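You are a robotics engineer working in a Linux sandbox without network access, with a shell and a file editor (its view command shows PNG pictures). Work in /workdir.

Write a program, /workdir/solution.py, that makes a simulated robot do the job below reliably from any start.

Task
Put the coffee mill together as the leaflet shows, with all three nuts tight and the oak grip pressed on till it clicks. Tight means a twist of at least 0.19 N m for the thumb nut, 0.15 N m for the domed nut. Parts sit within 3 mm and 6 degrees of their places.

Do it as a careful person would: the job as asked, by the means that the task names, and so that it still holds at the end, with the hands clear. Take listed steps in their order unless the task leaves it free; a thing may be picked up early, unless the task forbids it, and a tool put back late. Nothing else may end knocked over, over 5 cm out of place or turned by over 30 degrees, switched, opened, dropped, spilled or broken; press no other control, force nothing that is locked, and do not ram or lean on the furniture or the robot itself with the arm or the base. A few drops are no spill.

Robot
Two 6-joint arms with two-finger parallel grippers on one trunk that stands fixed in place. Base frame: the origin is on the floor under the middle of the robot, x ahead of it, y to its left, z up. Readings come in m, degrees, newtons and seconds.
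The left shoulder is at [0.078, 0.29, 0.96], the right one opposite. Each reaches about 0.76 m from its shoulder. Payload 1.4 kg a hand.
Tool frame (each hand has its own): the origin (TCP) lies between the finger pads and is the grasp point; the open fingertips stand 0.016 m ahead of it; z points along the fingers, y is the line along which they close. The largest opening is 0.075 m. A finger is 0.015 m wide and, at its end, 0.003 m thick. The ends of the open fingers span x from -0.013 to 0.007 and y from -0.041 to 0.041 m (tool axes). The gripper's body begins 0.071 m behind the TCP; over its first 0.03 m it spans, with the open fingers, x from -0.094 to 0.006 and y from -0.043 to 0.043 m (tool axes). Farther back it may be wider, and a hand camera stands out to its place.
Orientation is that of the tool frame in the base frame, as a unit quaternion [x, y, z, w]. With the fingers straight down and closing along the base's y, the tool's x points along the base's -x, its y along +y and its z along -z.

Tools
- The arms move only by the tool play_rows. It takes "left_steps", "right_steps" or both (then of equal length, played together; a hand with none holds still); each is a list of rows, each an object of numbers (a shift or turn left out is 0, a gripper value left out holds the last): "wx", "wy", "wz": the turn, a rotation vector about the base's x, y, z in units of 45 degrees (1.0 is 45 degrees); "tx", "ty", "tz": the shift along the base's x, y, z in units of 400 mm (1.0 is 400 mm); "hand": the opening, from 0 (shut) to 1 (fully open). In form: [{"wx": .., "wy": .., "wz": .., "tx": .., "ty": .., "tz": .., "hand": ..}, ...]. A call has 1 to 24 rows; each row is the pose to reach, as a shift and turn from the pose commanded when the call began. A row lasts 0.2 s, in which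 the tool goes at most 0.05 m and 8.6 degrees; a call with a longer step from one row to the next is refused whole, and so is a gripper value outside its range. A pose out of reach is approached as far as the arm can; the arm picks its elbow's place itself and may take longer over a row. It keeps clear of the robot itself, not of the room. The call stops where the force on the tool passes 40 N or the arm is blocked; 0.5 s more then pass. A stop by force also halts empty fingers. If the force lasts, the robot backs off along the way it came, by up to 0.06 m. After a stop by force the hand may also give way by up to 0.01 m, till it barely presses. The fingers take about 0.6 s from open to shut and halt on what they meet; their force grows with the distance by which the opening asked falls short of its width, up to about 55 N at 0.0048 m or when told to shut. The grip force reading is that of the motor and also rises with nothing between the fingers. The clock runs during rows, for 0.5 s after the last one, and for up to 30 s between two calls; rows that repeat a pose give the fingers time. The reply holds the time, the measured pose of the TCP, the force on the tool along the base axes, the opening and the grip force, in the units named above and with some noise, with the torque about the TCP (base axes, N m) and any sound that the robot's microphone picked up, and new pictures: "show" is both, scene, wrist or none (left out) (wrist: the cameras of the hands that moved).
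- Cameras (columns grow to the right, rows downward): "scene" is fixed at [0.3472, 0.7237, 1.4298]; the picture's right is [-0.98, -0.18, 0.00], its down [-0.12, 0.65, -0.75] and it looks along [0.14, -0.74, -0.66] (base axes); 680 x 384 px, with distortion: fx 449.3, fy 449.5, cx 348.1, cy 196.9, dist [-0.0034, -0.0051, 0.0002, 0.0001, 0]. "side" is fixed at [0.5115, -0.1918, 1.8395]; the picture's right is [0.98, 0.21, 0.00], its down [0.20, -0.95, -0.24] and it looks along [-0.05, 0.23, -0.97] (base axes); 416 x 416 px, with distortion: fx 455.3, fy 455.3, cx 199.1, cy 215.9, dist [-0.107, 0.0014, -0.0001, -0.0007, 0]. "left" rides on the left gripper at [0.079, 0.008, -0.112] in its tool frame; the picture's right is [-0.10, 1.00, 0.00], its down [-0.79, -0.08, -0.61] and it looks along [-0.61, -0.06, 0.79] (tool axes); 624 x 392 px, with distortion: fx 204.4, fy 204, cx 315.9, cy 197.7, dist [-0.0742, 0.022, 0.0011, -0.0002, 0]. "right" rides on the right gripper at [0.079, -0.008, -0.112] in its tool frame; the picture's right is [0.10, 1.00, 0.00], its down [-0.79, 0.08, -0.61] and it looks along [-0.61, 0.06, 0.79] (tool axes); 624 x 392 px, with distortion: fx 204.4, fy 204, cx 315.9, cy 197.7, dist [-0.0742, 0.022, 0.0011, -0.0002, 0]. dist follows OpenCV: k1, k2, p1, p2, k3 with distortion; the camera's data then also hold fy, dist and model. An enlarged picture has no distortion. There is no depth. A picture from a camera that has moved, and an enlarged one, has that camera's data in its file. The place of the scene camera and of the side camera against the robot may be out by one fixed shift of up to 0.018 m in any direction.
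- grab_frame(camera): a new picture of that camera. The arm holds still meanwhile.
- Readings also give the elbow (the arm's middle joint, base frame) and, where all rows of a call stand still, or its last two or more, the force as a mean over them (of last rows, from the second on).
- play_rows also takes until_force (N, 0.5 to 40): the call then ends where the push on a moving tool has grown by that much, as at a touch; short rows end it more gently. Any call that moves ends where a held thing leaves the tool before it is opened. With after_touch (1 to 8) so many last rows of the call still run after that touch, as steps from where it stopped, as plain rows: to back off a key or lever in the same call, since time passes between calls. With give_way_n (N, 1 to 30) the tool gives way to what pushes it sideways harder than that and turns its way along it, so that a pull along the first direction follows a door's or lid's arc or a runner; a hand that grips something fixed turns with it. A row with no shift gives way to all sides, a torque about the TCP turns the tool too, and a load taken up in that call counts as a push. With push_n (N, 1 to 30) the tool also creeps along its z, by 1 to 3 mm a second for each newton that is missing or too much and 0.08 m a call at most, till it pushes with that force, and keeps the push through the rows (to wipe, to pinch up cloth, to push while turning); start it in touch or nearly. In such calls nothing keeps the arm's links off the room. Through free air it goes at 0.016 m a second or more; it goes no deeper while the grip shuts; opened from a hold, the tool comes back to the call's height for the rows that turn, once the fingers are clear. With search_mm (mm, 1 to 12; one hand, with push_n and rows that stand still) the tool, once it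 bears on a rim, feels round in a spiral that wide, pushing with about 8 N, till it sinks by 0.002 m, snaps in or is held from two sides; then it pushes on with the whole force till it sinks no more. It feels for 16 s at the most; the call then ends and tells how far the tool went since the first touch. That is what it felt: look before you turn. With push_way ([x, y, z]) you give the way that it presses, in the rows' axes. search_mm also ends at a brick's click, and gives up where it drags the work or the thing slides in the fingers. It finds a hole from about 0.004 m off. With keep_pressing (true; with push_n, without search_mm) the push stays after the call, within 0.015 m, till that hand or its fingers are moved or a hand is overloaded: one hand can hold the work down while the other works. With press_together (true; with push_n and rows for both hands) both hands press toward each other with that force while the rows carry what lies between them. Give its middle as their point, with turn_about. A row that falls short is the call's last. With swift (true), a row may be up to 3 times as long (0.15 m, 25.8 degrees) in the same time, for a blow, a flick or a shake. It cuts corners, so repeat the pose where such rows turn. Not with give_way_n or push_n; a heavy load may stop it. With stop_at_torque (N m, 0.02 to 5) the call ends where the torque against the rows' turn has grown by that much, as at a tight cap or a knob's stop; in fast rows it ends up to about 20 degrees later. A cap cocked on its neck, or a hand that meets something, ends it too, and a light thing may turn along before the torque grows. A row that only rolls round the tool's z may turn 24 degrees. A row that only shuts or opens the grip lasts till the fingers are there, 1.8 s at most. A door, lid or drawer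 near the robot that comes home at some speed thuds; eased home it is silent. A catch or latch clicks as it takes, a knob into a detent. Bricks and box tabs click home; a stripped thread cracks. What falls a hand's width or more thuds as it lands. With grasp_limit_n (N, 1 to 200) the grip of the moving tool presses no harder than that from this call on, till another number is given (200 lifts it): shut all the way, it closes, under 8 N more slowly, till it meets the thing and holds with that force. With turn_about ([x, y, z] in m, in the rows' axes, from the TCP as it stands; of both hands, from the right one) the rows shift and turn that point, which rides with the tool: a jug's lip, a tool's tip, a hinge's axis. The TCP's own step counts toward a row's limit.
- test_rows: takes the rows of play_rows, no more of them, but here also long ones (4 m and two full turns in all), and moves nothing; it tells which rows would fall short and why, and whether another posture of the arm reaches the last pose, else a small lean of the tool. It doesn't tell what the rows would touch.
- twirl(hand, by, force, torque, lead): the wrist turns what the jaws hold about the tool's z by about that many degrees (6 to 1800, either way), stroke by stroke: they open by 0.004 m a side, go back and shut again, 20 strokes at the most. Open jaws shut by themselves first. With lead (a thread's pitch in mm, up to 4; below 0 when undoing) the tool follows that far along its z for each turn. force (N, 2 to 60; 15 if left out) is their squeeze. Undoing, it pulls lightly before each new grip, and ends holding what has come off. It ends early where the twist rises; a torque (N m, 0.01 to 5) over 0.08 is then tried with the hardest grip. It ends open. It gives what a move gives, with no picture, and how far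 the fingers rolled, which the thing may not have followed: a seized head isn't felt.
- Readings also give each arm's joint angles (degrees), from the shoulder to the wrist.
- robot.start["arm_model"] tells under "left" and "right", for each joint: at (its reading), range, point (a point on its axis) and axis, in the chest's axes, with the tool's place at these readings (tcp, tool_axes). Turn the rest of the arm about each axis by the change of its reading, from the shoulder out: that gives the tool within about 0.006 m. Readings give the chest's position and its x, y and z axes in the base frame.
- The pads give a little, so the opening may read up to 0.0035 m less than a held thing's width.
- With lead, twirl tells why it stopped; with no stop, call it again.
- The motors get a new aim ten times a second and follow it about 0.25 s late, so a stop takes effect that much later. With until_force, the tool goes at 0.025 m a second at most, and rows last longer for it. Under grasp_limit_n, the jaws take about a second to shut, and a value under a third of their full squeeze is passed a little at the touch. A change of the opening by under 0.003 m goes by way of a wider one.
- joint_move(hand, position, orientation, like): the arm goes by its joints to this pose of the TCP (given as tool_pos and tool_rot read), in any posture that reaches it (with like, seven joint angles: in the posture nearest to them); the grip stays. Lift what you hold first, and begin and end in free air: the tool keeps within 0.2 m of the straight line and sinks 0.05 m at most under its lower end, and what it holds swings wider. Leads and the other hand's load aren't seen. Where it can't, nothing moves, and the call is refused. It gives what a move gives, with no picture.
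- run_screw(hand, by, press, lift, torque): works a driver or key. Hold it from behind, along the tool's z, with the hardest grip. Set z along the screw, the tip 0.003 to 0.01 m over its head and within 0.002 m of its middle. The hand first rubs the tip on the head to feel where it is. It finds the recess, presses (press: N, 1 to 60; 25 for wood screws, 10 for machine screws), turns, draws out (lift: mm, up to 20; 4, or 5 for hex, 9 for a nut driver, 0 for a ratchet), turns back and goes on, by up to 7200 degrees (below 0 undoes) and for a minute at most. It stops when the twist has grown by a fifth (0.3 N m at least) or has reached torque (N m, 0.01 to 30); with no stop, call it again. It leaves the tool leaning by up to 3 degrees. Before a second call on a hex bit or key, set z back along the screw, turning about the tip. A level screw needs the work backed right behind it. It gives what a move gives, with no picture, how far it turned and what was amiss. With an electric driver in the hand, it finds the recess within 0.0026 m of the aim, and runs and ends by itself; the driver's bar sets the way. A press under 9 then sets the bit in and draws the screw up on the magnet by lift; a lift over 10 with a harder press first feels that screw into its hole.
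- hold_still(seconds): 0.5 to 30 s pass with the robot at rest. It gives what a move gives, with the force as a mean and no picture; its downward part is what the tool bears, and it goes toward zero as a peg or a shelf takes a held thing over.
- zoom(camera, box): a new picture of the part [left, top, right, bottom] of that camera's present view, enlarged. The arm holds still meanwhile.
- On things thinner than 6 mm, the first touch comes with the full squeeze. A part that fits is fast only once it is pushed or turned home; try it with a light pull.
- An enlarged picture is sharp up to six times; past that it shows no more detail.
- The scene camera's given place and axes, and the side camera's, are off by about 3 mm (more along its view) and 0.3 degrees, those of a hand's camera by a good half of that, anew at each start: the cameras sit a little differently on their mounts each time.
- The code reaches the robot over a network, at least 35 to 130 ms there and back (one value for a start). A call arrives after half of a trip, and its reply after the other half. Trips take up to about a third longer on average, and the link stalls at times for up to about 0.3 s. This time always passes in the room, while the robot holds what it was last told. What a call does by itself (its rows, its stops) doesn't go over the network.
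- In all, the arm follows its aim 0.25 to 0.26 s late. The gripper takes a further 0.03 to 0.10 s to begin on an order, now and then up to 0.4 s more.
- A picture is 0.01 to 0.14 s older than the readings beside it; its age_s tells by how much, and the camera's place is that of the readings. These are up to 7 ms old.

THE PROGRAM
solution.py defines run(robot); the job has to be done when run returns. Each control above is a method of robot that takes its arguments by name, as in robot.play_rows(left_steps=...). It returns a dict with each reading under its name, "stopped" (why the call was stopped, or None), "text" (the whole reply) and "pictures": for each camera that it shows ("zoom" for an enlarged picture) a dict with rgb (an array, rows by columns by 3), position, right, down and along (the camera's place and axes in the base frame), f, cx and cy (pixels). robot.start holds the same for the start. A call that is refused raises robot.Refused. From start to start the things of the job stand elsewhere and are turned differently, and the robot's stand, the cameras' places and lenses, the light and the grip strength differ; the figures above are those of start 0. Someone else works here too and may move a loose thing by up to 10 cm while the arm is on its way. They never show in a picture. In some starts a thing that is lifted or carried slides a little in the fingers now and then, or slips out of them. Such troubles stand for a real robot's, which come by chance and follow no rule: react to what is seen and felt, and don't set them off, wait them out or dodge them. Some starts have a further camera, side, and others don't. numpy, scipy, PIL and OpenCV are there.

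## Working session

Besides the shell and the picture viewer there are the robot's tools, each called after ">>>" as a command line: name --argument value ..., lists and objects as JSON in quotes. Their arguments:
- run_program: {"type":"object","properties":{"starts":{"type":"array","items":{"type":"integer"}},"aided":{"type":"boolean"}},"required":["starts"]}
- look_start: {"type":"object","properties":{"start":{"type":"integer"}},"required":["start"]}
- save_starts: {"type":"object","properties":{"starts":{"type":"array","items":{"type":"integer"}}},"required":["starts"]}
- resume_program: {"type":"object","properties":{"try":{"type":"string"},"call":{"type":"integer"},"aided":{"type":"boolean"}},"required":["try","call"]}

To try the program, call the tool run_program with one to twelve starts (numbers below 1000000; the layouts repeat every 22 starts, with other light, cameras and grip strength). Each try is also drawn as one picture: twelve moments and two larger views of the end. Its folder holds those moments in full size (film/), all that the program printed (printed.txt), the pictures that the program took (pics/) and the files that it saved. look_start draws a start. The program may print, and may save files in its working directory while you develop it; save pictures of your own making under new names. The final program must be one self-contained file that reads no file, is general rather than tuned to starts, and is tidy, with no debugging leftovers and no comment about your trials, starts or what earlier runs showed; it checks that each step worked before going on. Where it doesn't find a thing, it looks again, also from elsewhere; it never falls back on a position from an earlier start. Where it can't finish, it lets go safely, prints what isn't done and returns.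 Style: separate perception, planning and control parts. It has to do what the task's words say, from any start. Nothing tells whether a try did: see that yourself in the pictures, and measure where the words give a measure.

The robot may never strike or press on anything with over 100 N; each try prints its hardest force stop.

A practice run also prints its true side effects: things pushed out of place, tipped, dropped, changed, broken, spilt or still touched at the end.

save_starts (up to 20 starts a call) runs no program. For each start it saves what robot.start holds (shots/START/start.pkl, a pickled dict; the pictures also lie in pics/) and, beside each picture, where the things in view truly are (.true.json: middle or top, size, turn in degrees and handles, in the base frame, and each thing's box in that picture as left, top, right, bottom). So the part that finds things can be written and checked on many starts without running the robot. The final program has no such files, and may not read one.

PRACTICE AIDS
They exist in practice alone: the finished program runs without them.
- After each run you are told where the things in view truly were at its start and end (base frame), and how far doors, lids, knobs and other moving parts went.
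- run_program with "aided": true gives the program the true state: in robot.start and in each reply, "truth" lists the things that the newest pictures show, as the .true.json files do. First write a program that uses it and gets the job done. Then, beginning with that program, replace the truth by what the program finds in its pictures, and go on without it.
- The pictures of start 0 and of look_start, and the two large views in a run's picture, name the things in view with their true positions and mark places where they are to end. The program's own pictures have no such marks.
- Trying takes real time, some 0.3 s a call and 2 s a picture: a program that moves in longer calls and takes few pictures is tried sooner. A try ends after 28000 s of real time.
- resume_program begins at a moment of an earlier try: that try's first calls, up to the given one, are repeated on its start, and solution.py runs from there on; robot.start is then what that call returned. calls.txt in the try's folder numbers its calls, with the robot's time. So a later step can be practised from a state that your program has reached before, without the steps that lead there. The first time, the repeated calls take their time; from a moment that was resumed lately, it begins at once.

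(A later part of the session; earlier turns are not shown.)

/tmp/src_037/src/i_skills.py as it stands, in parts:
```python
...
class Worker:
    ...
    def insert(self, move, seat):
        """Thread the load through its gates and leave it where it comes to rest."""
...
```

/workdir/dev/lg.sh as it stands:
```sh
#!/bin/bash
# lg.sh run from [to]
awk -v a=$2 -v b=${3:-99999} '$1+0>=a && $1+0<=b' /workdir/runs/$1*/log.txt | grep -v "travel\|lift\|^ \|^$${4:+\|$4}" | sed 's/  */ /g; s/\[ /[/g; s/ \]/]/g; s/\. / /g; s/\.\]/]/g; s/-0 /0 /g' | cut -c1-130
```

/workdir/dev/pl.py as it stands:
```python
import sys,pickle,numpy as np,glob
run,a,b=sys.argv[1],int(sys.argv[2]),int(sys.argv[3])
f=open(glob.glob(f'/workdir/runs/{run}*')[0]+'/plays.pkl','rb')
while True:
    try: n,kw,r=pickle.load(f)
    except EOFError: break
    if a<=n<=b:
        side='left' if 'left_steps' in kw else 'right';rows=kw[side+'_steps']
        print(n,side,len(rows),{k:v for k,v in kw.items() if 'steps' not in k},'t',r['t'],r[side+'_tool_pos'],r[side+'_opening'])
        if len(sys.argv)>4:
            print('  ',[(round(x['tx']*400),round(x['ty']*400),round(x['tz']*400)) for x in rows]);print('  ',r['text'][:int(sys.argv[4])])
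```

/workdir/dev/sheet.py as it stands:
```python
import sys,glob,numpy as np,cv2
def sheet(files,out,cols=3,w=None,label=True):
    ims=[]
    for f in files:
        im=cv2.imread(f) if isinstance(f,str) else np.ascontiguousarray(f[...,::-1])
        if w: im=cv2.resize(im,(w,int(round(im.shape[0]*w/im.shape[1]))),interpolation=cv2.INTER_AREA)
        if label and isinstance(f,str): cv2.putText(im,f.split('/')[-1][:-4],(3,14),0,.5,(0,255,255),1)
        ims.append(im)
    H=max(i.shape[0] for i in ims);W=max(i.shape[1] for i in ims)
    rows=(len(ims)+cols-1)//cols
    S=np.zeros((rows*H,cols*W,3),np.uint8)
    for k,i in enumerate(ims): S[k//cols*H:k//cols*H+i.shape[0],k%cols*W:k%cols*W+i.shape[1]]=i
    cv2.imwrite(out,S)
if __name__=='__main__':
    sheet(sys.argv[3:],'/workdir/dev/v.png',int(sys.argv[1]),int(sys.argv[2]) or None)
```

View /workdir/dev/v.png

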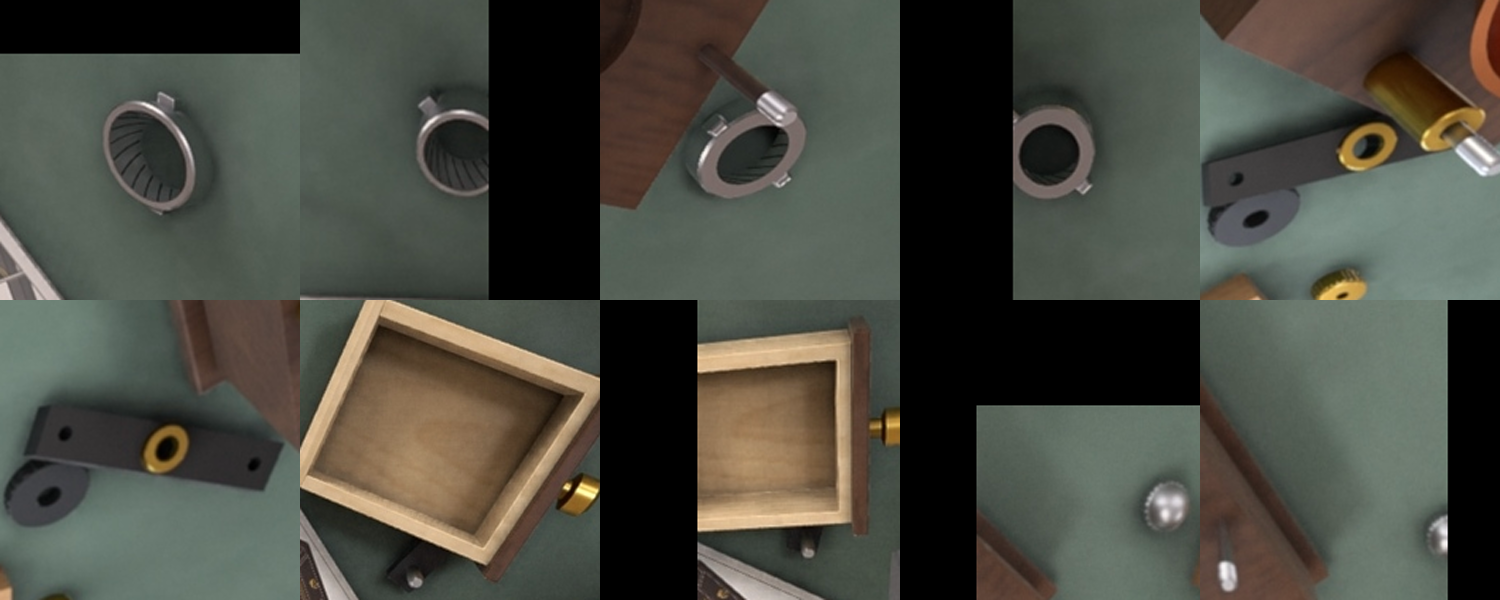

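```bash
cd /workdir; dev/lg.sh 037_start52 84 165 'miss\|colour\|see\| off \[\|advance\|CHECK\|grip:\|down:' | cut -c1-150 | uniq; echo; dev/lg.sh 037_start47 895 982 'colour\|advance\|CHECK\|grip:\|down:\|STOP' | cut -c1-130 | head -60
```

```text
84 level [8 2 2 6 5 5 5 5 6 7 7 1 2 5 9 4 8 5 5 6] [15 11 10 11 11 13 12 11 9] 2.01
84 FOUND 17 min merit 0.57 BAD []
84 work place 4.57 left [0.4 0.09 0.74] -89.80 from [0.51 0.06 0.74] -89.80
84 SHIFT bridge 1.50 right [0.34 -0.04 0.74] [0.34 -0.09 0.74] lean 0.26 tilt 0.00
87 TROUBLE the bridge is not where it was 
105 SEARCH ['bridge'] [0.34 -0.04 0.75] 4 [('bridge', array([0.31, -0.12, 0.75]), np.float64(0.48), 1)]
105 work place 4.07 left [0.4 0.09 0.74] -89.80 from [0.51 0.06 0.74] -89.80
105 SHIFT crank 0.55 left [0.36 0.1 0.74] [0.35 0.45 0.74] lean 10.00 tilt 0.00
120 down: t173 short [1.4 1.4 -3.6 0 -0.1 -0.2] F [-1 0 1] open 18.8 
123 SHIFT collar 7.27 right rake [0.68 -0.05 0.74] [0.67 -0.07 0.74] lean 42.00 tilt 0.00
132 pressed: t193 short [-3.3 -2.5 -5.5 -0.5 1.3 -0.1] F [1 0 0] open 0.0 
133 raked: t195 short [-4 -5.1 -6.4 -1.6 1.6 -0.5] F [2 2 1] open 0.0 
145 dragged: t219 short [-20.5 0.6 -1.4 0.2 4.6 -1.4] F [4 0 -2] open 40.5 
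148 box off goal [13.48 -2.35 -0.7 0.12 2.31 -0.48]
165 SEARCH ['oak grip', 'spacer'] [0.59 0.06 0.74] 4 [('spacer', array([0.57, -0.07, 0.74]), np.float64(0.5), 93)]
165 TROUBLE no arm reaches the place of the drawer 

895 miss [-0.13 0.14 0.75 0.03 0.43 -0.25]
896 gate -0.6 at [0.29 0.42]: t1307 short [-0.4 -0.2 -7.5 0 0.1 0.3] F [1 0 7] open 24.4 
899 see box q0.83 n979 d [0.2 -0.7 0.4 0 -0.1 -0.2]
900 see domed nut q0.78 n68 d [1.2 -0.1 -0.8 0.3 0.8 -0]
901 see box q0.64 n996 d [3 1.1 0.3 0.2 -0.2 0]
901 see both q0.55 n93 d [-1 0 0.5 -0.5 -0.4 0]
902 see domed nut q0.79 n68 d [1.2 -0.1 -0.8 0.3 0.8 -0.1]
903 see box q0.64 n997 d [3 1.2 0.3 0.2 -0.2 0]
903 see both q0.60 n94 d [-1.2 0.1 -0.2 0.3 0.8 -0]
903 miss [-0.34 -0.18 3.52 -0.52 -1.8 -0.2]
904 miss [0.74 -0.93 3.68 0.07 -0.48 -0]
905 miss [1.39 1.17 3.74 0.3 -0.57 0.14]
906 miss [-0.8 0.12 -1.04 -0.19 -0.01 -0.16]
907 miss [-0.74 -0.11 -0.84 -0.23 -0.02 0.22]
908 miss [0.86 -0.09 -0.84 -0.22 -0.35 -0.26]
909 miss [-0.58 0.26 -0.28 -0.14 -0.04 0.28]
910 miss [1.92 0.15 1.46 -0.39 -0.56 -0.15]
912 gate -6.6 at [3.2 0.36]: t1324 short [-1.8 1 -1.4 0.3 0.3 -0] F [-1 0 2] open 24.4 
913 home -0.6: t1326 short [-1.9 0.5 -2.4 0.2 0.6 -0.1] F [2 1 3] open 24.4 
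916 see box q0.84 n1018 d [0.1 -0.3 -0.2 0.1 0 -0]
917 see domed nut q0.81 n75 d [3.9 -1.3 -0.2 0.6 -0.7 0]
918 see box q0.66 n988 d [3.9 1.3 0.5 0.2 -0.3 -0.1]
918 see both q0.70 n133 d [-0.5 0.1 0.9 0 -0.6 -0]
918 SEATED domed nut [3.12 1.8 5.74 1.38 -0.42 0.02]
918 TROUBLE the domed nut is not in its place 
918 MOVE domed nut 0.70 left [0.4 0.24 0.94] lean 10.00
921 see domed nut q0.83 n76 d [0.9 1.7 -1 0.2 0.4 0.9]
923 see domed nut q0.83 n77 d [-0.3 -0.1 -0.4 0.1 0.3 0.1]
924 off [-0.12 -0.44 -1.05]
927 see domed nut q0.71 n66 d [-0.7 1 0.6 0.3 -0.3 0.1]
929 see box q0.84 n1028 d [-0.2 -0.4 -0.1 -0.1 0 -0.1]
930 see domed nut q0.76 n65 d [0.1 -0.1 -0.1 -0.6 0 -0]
932 see box q0.60 n1009 d [0.8 1.2 1.1 0.1 -0.2 0.3]
932 see both q0.56 n94 d [-1.5 0.2 0.2 0.3 0.1 0]
935 see box q0.85 n1003 d [-0.1 1.4 -0.4 0.1 0 0.1]
935 miss [-1.12 0.56 -1.31 0.07 -0.03 0.11]
936 miss [-0.96 -0.8 -0.5 -0.27 -0.05 -0.4]
937 miss [-0.32 0.86 -0.71 0.2 -0.2 0.31]
938 miss [0.26 -0.27 -0.63 -0.19 -0.32 -0.02]
939 gate -1.0 at [-1.05 -0.85]: t1358 short [1.1 0 -7.1 0.1 0.3 0.1] F [0 0 8] open 23.4 
942 see box q0.84 n1012 d [-0.1 -0.5 0.1 0 0 0]
943 see domed nut q0.77 n66 d [1.4 0 -0.1 0.3 -0.3 -0]
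944 see box q0.58 n998 d [1.7 0.2 1.4 0.1 -0.2 0.1]
944 see both q0.56 n92 d [-1.1 0.2 0.3 0.6 0.4 0]
944 miss [-0.04 -0.39 -0.13 -0.94 -0.21 -0.06]
945 gate -1.1 at [-0.82 0.38]: t1364 short [0.4 -0.5 -6.9 0.1 0.6 -0.1] F [0 0 7] open 23.4 
948 see box q0.84 n995 d [0.1 0.4 0 -0.1 0 0.1]
949 see domed nut q0.74 n66 d [1.1 -0.2 -0.3 -0.6 -0.3 -0]
950 see box q0.59 n997 d [2 -0.3 1.4 0.1 -0.2 0.1]
950 see both q0.58 n93 d [-1.1 0.3 0.3 0.5 0.3 -0]
950 miss [0.1 -1 0.1 -0.33 -0.2 0.25]
951 miss [-0.41 0.32 0.01 -0.2 -0.04 -0.11]
952 gate -5.3 at [2.08 0.64]: t1371 short [-0.8 0.1 -2.7 0 0.2 0.1] F [1 0 4] open 23.4 
953 home 0.6: t1372 short [-0.2 -0.4 -3.7 0 0.5 0.1] F [0 0 2] open 23.4 
956 see box q0.83 n1016 d [-0.1 -0.9 0.3 0 0 -0.2]
957 see domed nut q0.71 n77 d [1.4 -1.1 2.2 0.7 1.4 0]
958 see box q0.63 n987 d [2.6 0.9 0.8 0.2 -0.2 0.1]
958 see both q0.53 n134 d [0 -0.1 -1.9 -0.3 -0.1 0]
958 SEATED domed nut [1.79 0.27 5.27 -0.79 1.1 0.02]
958 HOVER left [90.51 -109.49]
```

```bash
cd /workdir; dev/lg.sh 037_start59 960 1061 'colour\|advance\|CHECK\|grip:\|down:\|STOP\|see box\|miss' | cut -c1-130 | head -70; dev/lg.sh 037_start50 1130 1190 'colour\|advance\|grip:\|down:\|see\|miss' | cut -c1-130
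```

```text
960 twist 0.39 lag -2.73 turned 84.00
963 see domed nut q0.79 n66 d [0 0 -0.1 0 0 0]
963 TIGHT 195.00
969 see crank q0.85 n113 d [1.4 -0.6 -1.1 0.1 -0.7 0.8]
969 HOVER left [75.05 -124.95]
972 see crank q0.83 n98 d [1.3 -0.4 -0.3 -0.4 -0.8 0.7]
972 crank at -3.26
981 see crank q0.83 n85 d [0.9 -0.6 -0.4 -0.3 -1 -0.3]
981 crank at -0.29
981 MOVE oak grip 0.99 left [0.62 0.07 0.74] lean 40.09
983 see oak grip q0.71 n72 d [-4.8 1.6 -0.8 0.2 -0.4 -0]
985 see oak grip q0.62 n71 d [-0.4 -0.6 0 -0.1 0 -0]
988 off [-2.08 0.78 -0.99]
991 see oak grip q0.72 n55 d [-1 -0.3 1.2 -0.8 0.1 -0.1]
994 see oak grip q0.68 n55 d [0.1 -0.2 -0.2 0.2 0.1 -0]
996 see both q0.74 n96 d [-0.8 0.7 0.2 0.2 0.5 -0]
1000 see crank q0.59 n109 d [1.5 -0.3 -1.2 2.7 0.7 0.8]
1001 see both q0.60 n221 d [-0.5 0.2 0.6 -0.9 -0.2 -0.4]
1001 pin [86.69 1.9 217.15]
1001 miss [0.82 -0.58 4.73 -0.09 -0.33 -0.08]
1002 miss [0.3 -0.08 -0.16 -0.13 0.34 -0.04]
1003 gate -8.4 at [-0.11 -0.15]: t1499 short [-0.5 0 0.4 -0.2 -0.3 -0.1] F [0 -1 0] open 25.5 
1004 home -3.0: t1501 short [-0.6 -0.2 0 -0.2 -0.3 -0.2] F [0 0 2] open 25.5 
1005 press 197.2: t1502 short [-0.5 -0.3 -0.2 -0.2 -0.3 -0.1] F [0 0 1] open 25.5 
1006 press 196.6: t1503 short [-1.8 0.9 -2.6 0.1 0.1 -0.1] F [0 1 1] open 25.5 
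1007 press 196.2: t1505 short [-3.6 2.8 -5.2 0.7 0.6 -0] F [0 1 2] open 25.5 
1008 press 195.3: t1506 short [-3.8 3.9 -7.2 1 0.7 -0] F [-1 -1 5] open 25.5 ['heard: snap']
1013 see oak grip q0.45 n68 d [0.9 -1.9 1.5 0.7 1 -0]
1014 see both q0.80 n133 d [4.6 -4.2 -2 -0.7 -1.4 -0]
1014 SEATED oak grip [-1.86 8.04 -0.44 0.16 0.41 -0.03]
1014 TROUBLE the oak grip is not in its place 
1014 MOVE oak grip 0.11 left [0.31 0.1 0.94] lean 10.20
1017 see oak grip q0.67 n71 d [-0.5 -1.1 -0.4 -0.1 0 -0.1]
1019 see oak grip q0.69 n71 d [-0.3 0.1 -0.2 0 0.1 -0]
1021 off [0.65 0.4 0.14]
1024 see oak grip q0.86 n59 d [-0.3 0 0.5 -0.1 0 -0]
1027 see oak grip q0.85 n61 d [0 -0.1 -0.1 -0.2 0.1 -0]
1029 see both q0.71 n95 d [-0.9 0.6 0.5 0.4 0.8 -0]
1033 see crank q0.61 n93 d [1.2 -0.3 -1.3 2.8 1 4]
1034 see both q0.58 n218 d [-0.3 0.4 0.6 -0.8 0 0.2]
1034 pin [86.25 8.36 217.4]
1034 miss [5.45 -6.26 0.74 -0.18 -0.57 -0.03]
1035 miss [0.31 -0.16 3.04 -0.04 -0.39 0.14]
1036 gate -5.6 at [-0.25 -0.7]: t1539 short [0 -0.6 -2.4 0 0.3 -0] F [0 -1 0] open 25.3 
1037 home -2.0: t1540 short [-0.2 -0.8 -1 0.1 0.2 -0.1] F [1 0 0] open 25.3 
1038 press 199.3: t1542 short [-0.2 -0.7 -2.3 0.1 0.3 -0.1] F [0 0 0] open 25.3 
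1039 press 196.9: t1543 short [0 -0.5 -2.9 0.1 0.3 -0.1] F [0 0 2] open 25.3 
1040 press 195.8: t1544 short [0.4 -0.6 -4.8 0.1 0.2 -0.1] F [0 0 4] open 25.3 ['heard: snap']
1045 see oak grip q0.72 n74 d [0.9 1.1 -0.4 0.3 -0.2 0]
1046 see both q0.71 n141 d [0 0 -0.1 0.2 -0.6 0]
1046 SEATED oak grip [-1.31 -0.46 -0.5 -0.07 0.88 0]
1047 see crank q0.60 n122 d [0.3 -0.1 -0.4 -0.2 -0.3 1.7]
1047 HOVER left [74.85 -125.15]
1051 see crank q0.84 n75 d [1 -0.3 -0.7 -0.1 -0.2 -1.1]
1051 crank at 6.88
1060 see crank q0.74 n88 d [0.9 -0.5 -0.2 -0.5 -0.1 0.6]
1060 crank at 0.67
1132 CHECKPOINT 1132 done 16 cpu 183 wall 4549
1132 HOVER left [84.76 -115.24]
1135 crank at -7.30
1144 crank at -2.83
1153 crank at 1.25
1153 MOVE oak grip 0.26 left [0.4 0.36 0.74] lean 20.04
1159 off [0.06 -0.25 -0.07]
1172 pin [86.27 -2.12 217.66]
1172 miss [-0.57 -0.7 3.03 -0.23 -0.8 0.16]
1173 miss [0.44 -0.85 3.55 -0.03 -1.07 -0.15]
1174 miss [-0.51 -0.8 3.61 0.04 -0.91 -0.14]
1175 miss [-0.71 0.21 3.39 0.39 -0.9 0.17]
1176 miss [-0.74 -0.14 3.41 0.51 -0.98 -0.12]
1177 miss [-0.07 0.42 3.81 0.63 -1.13 -0.02]
1178 gate -7.0 at [-0.32 0.07]: t1817 short [0.2 -0.7 -1 0 0 -0.1] F [1 0 0] open 25.5 
1179 home -1.6: t1818 short [0.4 -0.8 -1.4 -0.1 -0.1 -0] F [0 0 0] open 25.5 
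1180 press 196.1: t1820 short [0.7 -0.7 0.8 -0.1 0 -0] F [1 0 1] open 25.5 
1181 press 195.0: t1821 short [0.4 -1.3 -1 -0.3 0.3 -0.1] F [0 -1 2] open 25.5 ['heard: snap']
1187 SEATED oak grip [-0.35 0.56 -0.64 -0.35 0.9 -0]
1188 CHECKPOINT 1188 done 17 cpu 194 wall 4680
1190 CHECKPOINT 1190 done 18 cpu 194 wall 4686
```

```bash
cd /workdir; ls runs/037_start56/t/02[34]*.jpg | xargs -n1 basename | tr '\n' ' '; dev/py pl.py 037_start56 236 243 | cut -c1-150; grep -a -o "out of reach.\{0,200\}" runs/037_start56/plays.pkl | head -3; python - <<'E'
import sys;sys.path.insert(0,'/workdir/dev')
from sheet import sheet
import glob
p=sorted(glob.glob('/workdir/runs/037_start56/pics/*'));print(len(p),p[100:103])
E
```

```text
0230_4.jpg 0230_5.jpg 0233_6.jpg 0235_7.jpg 0240_8.jpg 0241_9.jpg 236 left 4 {} t 321.2 [0.7581, 0.059, 0.7895] 0.0
237 left 7 {} t 323.2 [0.7621, 0.0586, 0.7814] 0.0
238 left 19 {} t 327.6 [0.6913, 0.098, 0.774] 0.0
239 left 6 {} t 329.4 [0.6881, 0.0993, 0.7999] 0.0
242 left 24 {} t 335.2 [0.5471, 0.1514, 1.0118] 0.075
243 left 7 {} t 337.1 [0.5003, 0.1728, 1.0391] 0.075
out of reach, approached as far as the arm can: row 6 (row 6: joint 4 at its end (1 is at the shoulder); short by 0.004 m and 3.0 degrees)
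out of reach, approached as far as the arm can
452 ['/workdir/runs/037_start56/pics/075_zoom.json', '/workdir/runs/037_start56/pics/075_zoom.png', '/workdir/runs/037_start56/pics/076_zoom.json']
```

```bash
cd /workdir; wc -l src/*.py; cat dev/rig.py; cat solution.py; df -h /workdir | tail -1
```

```text
   194 src/a_base.py
   189 src/b_shapes.py
   230 src/c_parts.py
   227 src/d_vision.py
   212 src/e_calib.py
   360 src/f_detect.py
   539 src/g_plan.py
   163 src/h_arm.py
   593 src/i_skills.py
   249 src/j_job.py
  2956 total
"""runs the job with debug hooks, checkpoints and (optionally) truth for the first detection"""
import sys;sys.path[:0]=['/workdir/dev','/workdir/src']
import dbg,builtins,os,pickle,time,traceback
from j_job import *
import truth
from load import true_bodies
class Counted:
    def __init__(s,robot,n=0): s.r=robot;s.n=n;s.start=robot.start;s.Refused=robot.Refused;dbg.S.robot=s
    def __getattr__(s,k):
        f=getattr(s.r,k)
        def call(**kw):
            if time.time()-T0>LIMIT[1]: log('WALL');raise KeyboardInterrupt
            s.n+=1;r=f(**kw)
            if k=='play_rows':
                with open('plays.pkl','ab') as o: pickle.dump((s.n,kw,{a:b for a,b in r.items() if a!='pictures'}),o)
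            return r
        return call
REG={k:v for k,v in globals().items() if isinstance(v,(Shape,Kind))};REG.update({f'F{k}':v for k,v in FINGERS.items()});REG.update({'shape '+k.name:k.shape for k in KINDS})
REG.update({f'seat{i}':s for i,s in enumerate(SEATS)})
REG['chest']=CHEST.shape;Shape.limbs=();Shape.wires=np.zeros((0,7))
IDS={id(v):k for k,v in REG.items()}
class P(pickle.Pickler):
    def persistent_id(s,o):
        return 'robot' if isinstance(o,Counted) else IDS.get(id(o))
def checkpoint(job):
    n=dbg.S.robot.n
    with open(f'state_{n}.pkl','wb') as f: P(f).dump(job)
    done=18-len(job.steps);log('CHECKPOINT',n,'done',done,'cpu %.0f wall %.0f'%(time.process_time(),time.time()-T0))
    SAME.append(done)
    if done>=STOP[0] or SAME.count(done)>LIMIT[0]: raise KeyboardInterrupt
STOP=[99];SAME=[];LIMIT=[6,80*60];T0=time.time()
builtins.checkpoint=checkpoint
def unpickle(path,robot=None):
    class U(pickle.Unpickler):
        def persistent_load(s,k): return robot if k=='robot' else REG[k]
    return U(open(path,'rb')).load()
def restore(robot,folder,n): return unpickle(f'/workdir/runs/{folder}/state_{n}.pkl',Counted(robot,n))
def keep_survey(shots):
    raw=[(c.arm.side,q,[(v.rgb,v.f,v.centre) for v in vs]) for c,q,vs in shots]
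    pickle.dump(dict(start=dbg.S.robot.start,raw=raw),open('survey.pkl','wb'))
def true_things(shots):
    keep_survey(shots)
    B=true_bodies(truth.things(int(os.getcwd().split('start')[-1])))
    s=[b for b in B if b.kind is SPINDLE][0]
    return B+[Thing(RACK,upright([*s.pose.p[:2],TABLE],s.pose.yaw)@Pose([.05,0,0]))]
def compare(things):
    B=true_bodies(truth.things(int(os.getcwd().split('start')[-1])));bad=[]
    for b in B:
        t=min([t for t in things if t.kind is b.kind],key=lambda t:norm(t.centre-b.centre),default=None)
        if t is None or norm(t.centre-b.centre)>.01 or (b.kind.turns<3 and abs(wrap(t.pose.yaw-b.pose.yaw,2*np.pi/b.kind.turns))>.1): bad.append((b.kind.name,t and t.centre,b.centre))
    log('FOUND',len(things),'min merit',min(t.merit for t in things),'BAD',bad)
builtins.compare=compare
def keep_views(views,kinds,known,grid):
    with open(f'search_{dbg.S.robot.n}.pkl','wb') as f: P(f).dump(([(cv2.imencode('.jpg',v.rgb,[1,97])[1],v.f,v.centre,v.pose,v.riders) for v in views],kinds,known,grid))
builtins.keep_views=keep_views
builtins.true_things=true_things;builtins.keep_survey=keep_survey
def go(robot,resume=None,stop=99,then=None):
    job=restore(robot,*resume) if resume else Job(Counted(robot));STOP[0]=stop
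    try:
        (then or Job.run)(job)
    except KeyboardInterrupt: pass
    except Exception:
        t=traceback.format_exc();log(t);print(t.strip().split("\n")[-1])
def replay(run,n):
    """(view, fit) of a traced look"""
    import glob
    d=glob.glob(f'/workdir/runs/{run}*')[0];out=[]
    for f in sorted(glob.glob(f'{d}/t/{n:04d}_*.pkl'),key=os.path.getmtime):
        png,f_,c,pose,riders,fit=unpickle(f);rgb=cv2.imdecode(png,1)
        out.append((View(rgb,f_,c,pose,riders),fit))
    return out
import sys; sys.path[:0]=['/workdir/dev','/workdir/src']
from rig import *
def run(robot): go(robot,None)
/dev/vda        252G   14G   69G  17% /
```

```bash
cd /workdir; cat src/j_job.py
```

```text
from i_skills import *


# ======================================================================================
# Control: looking over the table
# ======================================================================================

class Surveyor:
    """Takes the hand cameras over the table to calibrate them and to find the parts."""

    STATIONS = np.array([(-10, 4, 88, 80, 0, 0), (-15, 30, 62, 82, -8, 60), (5, 38, 52, 82, 10, 95), (15, 28, 56, 76, 0, 0),
                         (28, 34, 60, 84, 0, -90), (45, 22, 72, 54, 5, 10), (50, 32, 62, 84, -5, 0), (62, 28, 62, 82, 12, -65),
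                         (52, 4, 88, 82, -10, -30), (25, 0, 97, 70, 15, 40)])
    ELSEWHERE = np.array([-8, 4, -9, -5, 0, 15])
    HALVES = ([32, 50, 312, 226], [312, 50, 592, 226])

    def __init__(self, arms):
        self.arms, self.shots = arms, []

    def pictures(self, arm):
        return [arm.look()] + [arm.zoom(half) for half in self.HALVES]

    def survey(self):
        """A first scene. Each further call adds pictures from elsewhere."""
        stations = self.STATIONS + self.ELSEWHERE * bool(self.shots)
        for arm in self.arms:
            arm.play([arm.station(PARK)], Arm.WIDEST)
        for arm in self.arms:
            for station in stations:
                arm.play([arm.station(station)])
                self.shots.append((arm.calibration, arm.q, self.pictures(arm)))
            arm.play([arm.station(PARK)])
        keep_survey(self.shots)
        adjustment = Adjustment(self.shots)
        views = [view for _, _, group in self.shots for view in group]
        things = Finder(views, BENCH, 5, np.ones(FLOOR.shape)).find_all([BOX, DRAWER, HOPPER, BRIDGE, CRANK, WHEEL, COLLAR, NUT, NUT])
        for thing in things:
            thing.pose = thing.kind.settled(thing.pose)
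        adjustment.level(things)
        things = Finder(views, BENCH, 1.5, table_top(adjustment.views, things)).find_all(KIT)
        compare(things)
        if not any(thing.kind is BOX for thing in things):
            raise Trouble("the box is not to be seen")
        self.shots = []
        return Scene(things, table_top(adjustment.views, things), strange_heights(adjustment.places[adjustment.sure], things))

    def outlooks(self, worker, place):
        """Arms and joints at which the hand is clear above the mill, those with the best view of the place first."""
        points = np.array([[*place[:2], TABLE + 0.01] + 0.02 * k * heading(2.4 * k) for k in range(6)])
        options = []
        for arm, station in product(self.arms, [*self.STATIONS, *self.STATIONS + self.ELSEWHERE]):
            q = lifted(arm, arm.station(station), TABLE + 0.26, hand_skin(75))[-1]
            view = View(arm.lens["rgb"], arm.lens["f"], (arm.lens["cx"], arm.lens["cy"]), arm.calibration.camera(q),
                        gripper(arm.calibration.tool(q), Arm.WIDEST))
            sharp = view.inside(view.project(points), 50).mean()
            options.append(((1 + sharp) * view.sees(points, worker.scene.things).mean() / norm(view.pose.p - points[0]), arm, q))
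        return [(arm, q) for _, arm, q in sorted(options, key=lambda option: -option[0])]

    def search(self, worker, kinds, known, place, rounds=3):
        """Look for parts round a place, then from ever more outlooks over ever more of the table."""
        scene, outlooks, views, found = worker.scene, self.outlooks(worker, place), [], []
        for first, last, reach in ((0, 4, 0.15), (4, 9, 0.3), (9, 24, 1))[:rounds]:
            for arm, q in sorted(outlooks[first:last], key=lambda outlook: (outlook[0].side, outlook[1][0])):
                worker.park(worker.idle(arm))
                worker.travel(arm, q, Arm.WIDEST, least=0.24)
                views += self.pictures(arm)
            grid = Grid(np.maximum(place[:2] - reach, BENCH.low), np.minimum(place[:2] + reach, BENCH.high), BENCH.cell)
            found = max(Finder(views, grid, 2, scene.top, scene.doubts).find_all(kinds, known, askew=True), found,
                        key=lambda things: sum(thing.merit * 0.8 ** scene.doubts(thing) for thing in things))
            log('SEARCH', [kind.name for kind in kinds], place, last, [(t.kind.name, t.centre, round(t.merit, 2), round(t.pose.tilt / DEG)) for t in found])
            keep_views(views, kinds, known, grid)
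            if sum(thing.merit > 0.58 + 0.1 * scene.doubts(thing) or thing.shape.radius > 0.04 for thing in found) == len(kinds):
                break
        return found


# ======================================================================================
# The job
# ======================================================================================

class Job:
    """The steps of the leaflet. Each can be begun anew after a trouble, from what is then known."""

    ATTEMPTS = 16

    def __init__(self, robot):
        self.arms = [Arm(robot, side) for side in SIDES]
        self.surveyor = Surveyor(self.arms)
        self.scene = self.worker = self.planner = None
        self.steps = [("find the parts", self.survey), ("make room for the work", self.make_room),
                      *((f"fit the {seat.kind.name}", partial(self.assemble, seat)) for seat in SEATS),
                      ("take the hands clear", self.withdraw)]

    def survey(self):
        self.scene = self.surveyor.survey()
        self.worker = Worker(self.arms, self.scene)
        self.planner = self.worker.planner

    def search(self, kinds, place, rounds=3):
        self.scene.adopt(self.surveyor.search(self.worker, kinds, self.scene.things, place, rounds))

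    def shift(self, thing, reserved=0, depth=2):
        """Bring a part to a handier place, or else something that hinders that. Returns whether anything was moved."""
        planner = self.planner
        move = planner.shifting(thing, planner.relief(thing), reserved)
        if move.arm:
            self.worker.shift(move)
            return True
        fixed = [other for other in planner.fixed() if other is not thing]
        bare = Relief(self.scene, fixed)
        move = cheapest(planner.takings(thing, bare))
        move = move if move.arm else planner.raking(thing, bare)
        if not move.arm or not depth:
            return False
        cells = planner.trace(move)
        return any(self.shift(other, cells | reserved, depth - 1) for other in planner.in_the_way(cells) if other not in (thing, *fixed))

    def clear(self, cells):
        for _ in range(20):
            things = [thing for thing in self.planner.in_the_way(cells) if thing not in self.planner.fixed()
                      and (thing.kind is not DRAWER or thing in self.planner.in_the_way(cells & Planner.TAKEN))]
            if not things:
                return
            if not any(self.shift(thing, cells) for thing in things):
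                break
        raise Trouble("the box's way cannot be cleared")

    def gather(self):
        """Fetch, as far as that can be done now, the parts that will be out of reach when their turn comes."""
        for thing in self.scene.loose():
            for _ in range(6 * (thing not in self.planner.fixed())):
                if cheapest(self.planner.takings(thing, self.planner.later(thing, False))).cost < 3.5 or not self.shift(thing):
                    break

    def make_room(self):
        """Slide the box to where both arms can work on it."""
        planner, box = self.planner, self.scene.box
        plan = planner.work_place()
        if plan.cost == NEVER:
            raise Trouble("there is no place where the arms can work on the box")
        log('work place', plan.cost, plan.arm and plan.arm.side, plan.end.p, plan.end.yaw / DEG, 'from', box.pose.p, box.pose.yaw / DEG)
        planner.site, planner.reserved = plan.end, planner.swept(plan.end)
        self.clear(planner.reserved | (planner.trace(plan) if plan.arm else 0))
        self.gather()
        behind = box.pose.p + [0.08, 0, 0]
        if plan.arm:
            self.worker.drag(planner.dragging(plan.end, self.scene.loose()))
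        planner.site, planner.reserved = None, planner.swept(box.pose)
        doubtful = self.scene.missing() + [thing.kind for thing in self.scene.loose() if thing.shape.radius < 0.04 and thing.merit < 0.7]
        if doubtful:
            self.search(doubtful, behind, 1)

    def fit(self, seat):
        """Bring a part into its seat."""
        scene, worker = self.scene, self.worker
        for _ in range(12):
            if seat in scene.seated:
                return
            if not scene.loose(seat.kind):
                self.search([seat.kind], scene.box.pose.p)
            if not scene.loose(seat.kind):
                raise Trouble(f"the {seat.kind.name} is nowhere to be seen")
            move, seats = self.planner.next_move(seat)
            if not move.arm:
                if not any(self.shift(thing) for thing in scene.loose(seat.kind)):
                    break
            elif not seats:
                worker.shift(move)
            else:
                log('MOVE', seat.kind.name, move.cost, move.arm.side, move.start.p, 'lean', np.arccos(-(move.end @ move.grasp.tool).R[2, 2]) / DEG)
                worker.take(move)
                worker.slide_drawer(move) if seat.kind is DRAWER else worker.insert(move, seat)
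        raise Trouble(f"the {seat.kind.name} is out of reach")

    def assemble(self, seat):
        scene, worker = self.scene, self.worker
        if seat.kind in (DRAWER, SPACER) and seat not in scene.seated:
            self.gather()
        if seat.kind is DRAWER and seat not in scene.seated:
            self.clear(self.planner.reserved & Planner.LANE)
        if seat.kind is GRIP:
            worker.set_crank()
        self.fit(seat)
        arm = min(self.arms, key=lambda arm: norm(arm.tool.p - scene.seated[seat].centre))
        if seat.kind is DRAWER:
            worker.push_drawer(scene.seated[seat])
            self.planner.reserved[:] = 0
        elif seat.kind is COLLAR:
            worker.watch_square(arm)
        elif seat.kind is GRIP:
            worker.watch_crank(arm)
            worker.set_crank()
        elif seat.twist:
            checkpoint(self)
            worker.screw(scene.seated[seat], seat)

    def withdraw(self):
        for arm in sorted(self.arms, key=lambda arm: -arm.tool.p[2]):
            self.worker.park(arm)

    def recover(self, trouble):
        """Empty the hands, and find again what was lost."""
        scene, worker = self.scene, self.worker
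        lost = trouble.thing if isinstance(trouble, Lost) else None
        if lost and lost is not scene.box:
            scene.forget(lost)
        for arm in self.arms:
            worker.free_hand(arm)
        if lost is scene.box:
            for box in self.surveyor.search(worker, [BOX], scene.loose(RACK), lost.pose.p, 2):
                scene.move_mill(BOX.settled(box.pose))
        elif lost:
            self.search([lost.kind], lost.centre)

    def persist(self, step):
        """Try a step till it works. Returns the last trouble if it never does."""
        trouble = None
        for _ in range(self.ATTEMPTS):
            try:
                if trouble and self.scene:
                    self.recover(trouble)
                return step()
            except FAULTS as error:
                trouble = error
                log('TROUBLE', error, '' if isinstance(error, Trouble) else __import__('traceback').format_exc())
                checkpoint(self)
        return trouble

    def give_up(self):
        """Leave nothing in the hands, and the hands clear as far as they can get."""
        for arm in self.arms if self.worker else ():
            for action in (self.worker.free_hand, self.worker.lower, self.worker.park):
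                with suppress(*FAULTS):
                    action(arm)

    def run(self):
        while self.steps:
            trouble = self.persist(self.steps[0][1])
            if trouble:
                self.give_up()
                print(f"Stopped, as {trouble}. Not done: {', '.join(name for name, _ in self.steps)}.")
                return
            del self.steps[0]
            checkpoint(self)
        print("The mill is put together.")


def run(robot):
    Job(robot).run()
```

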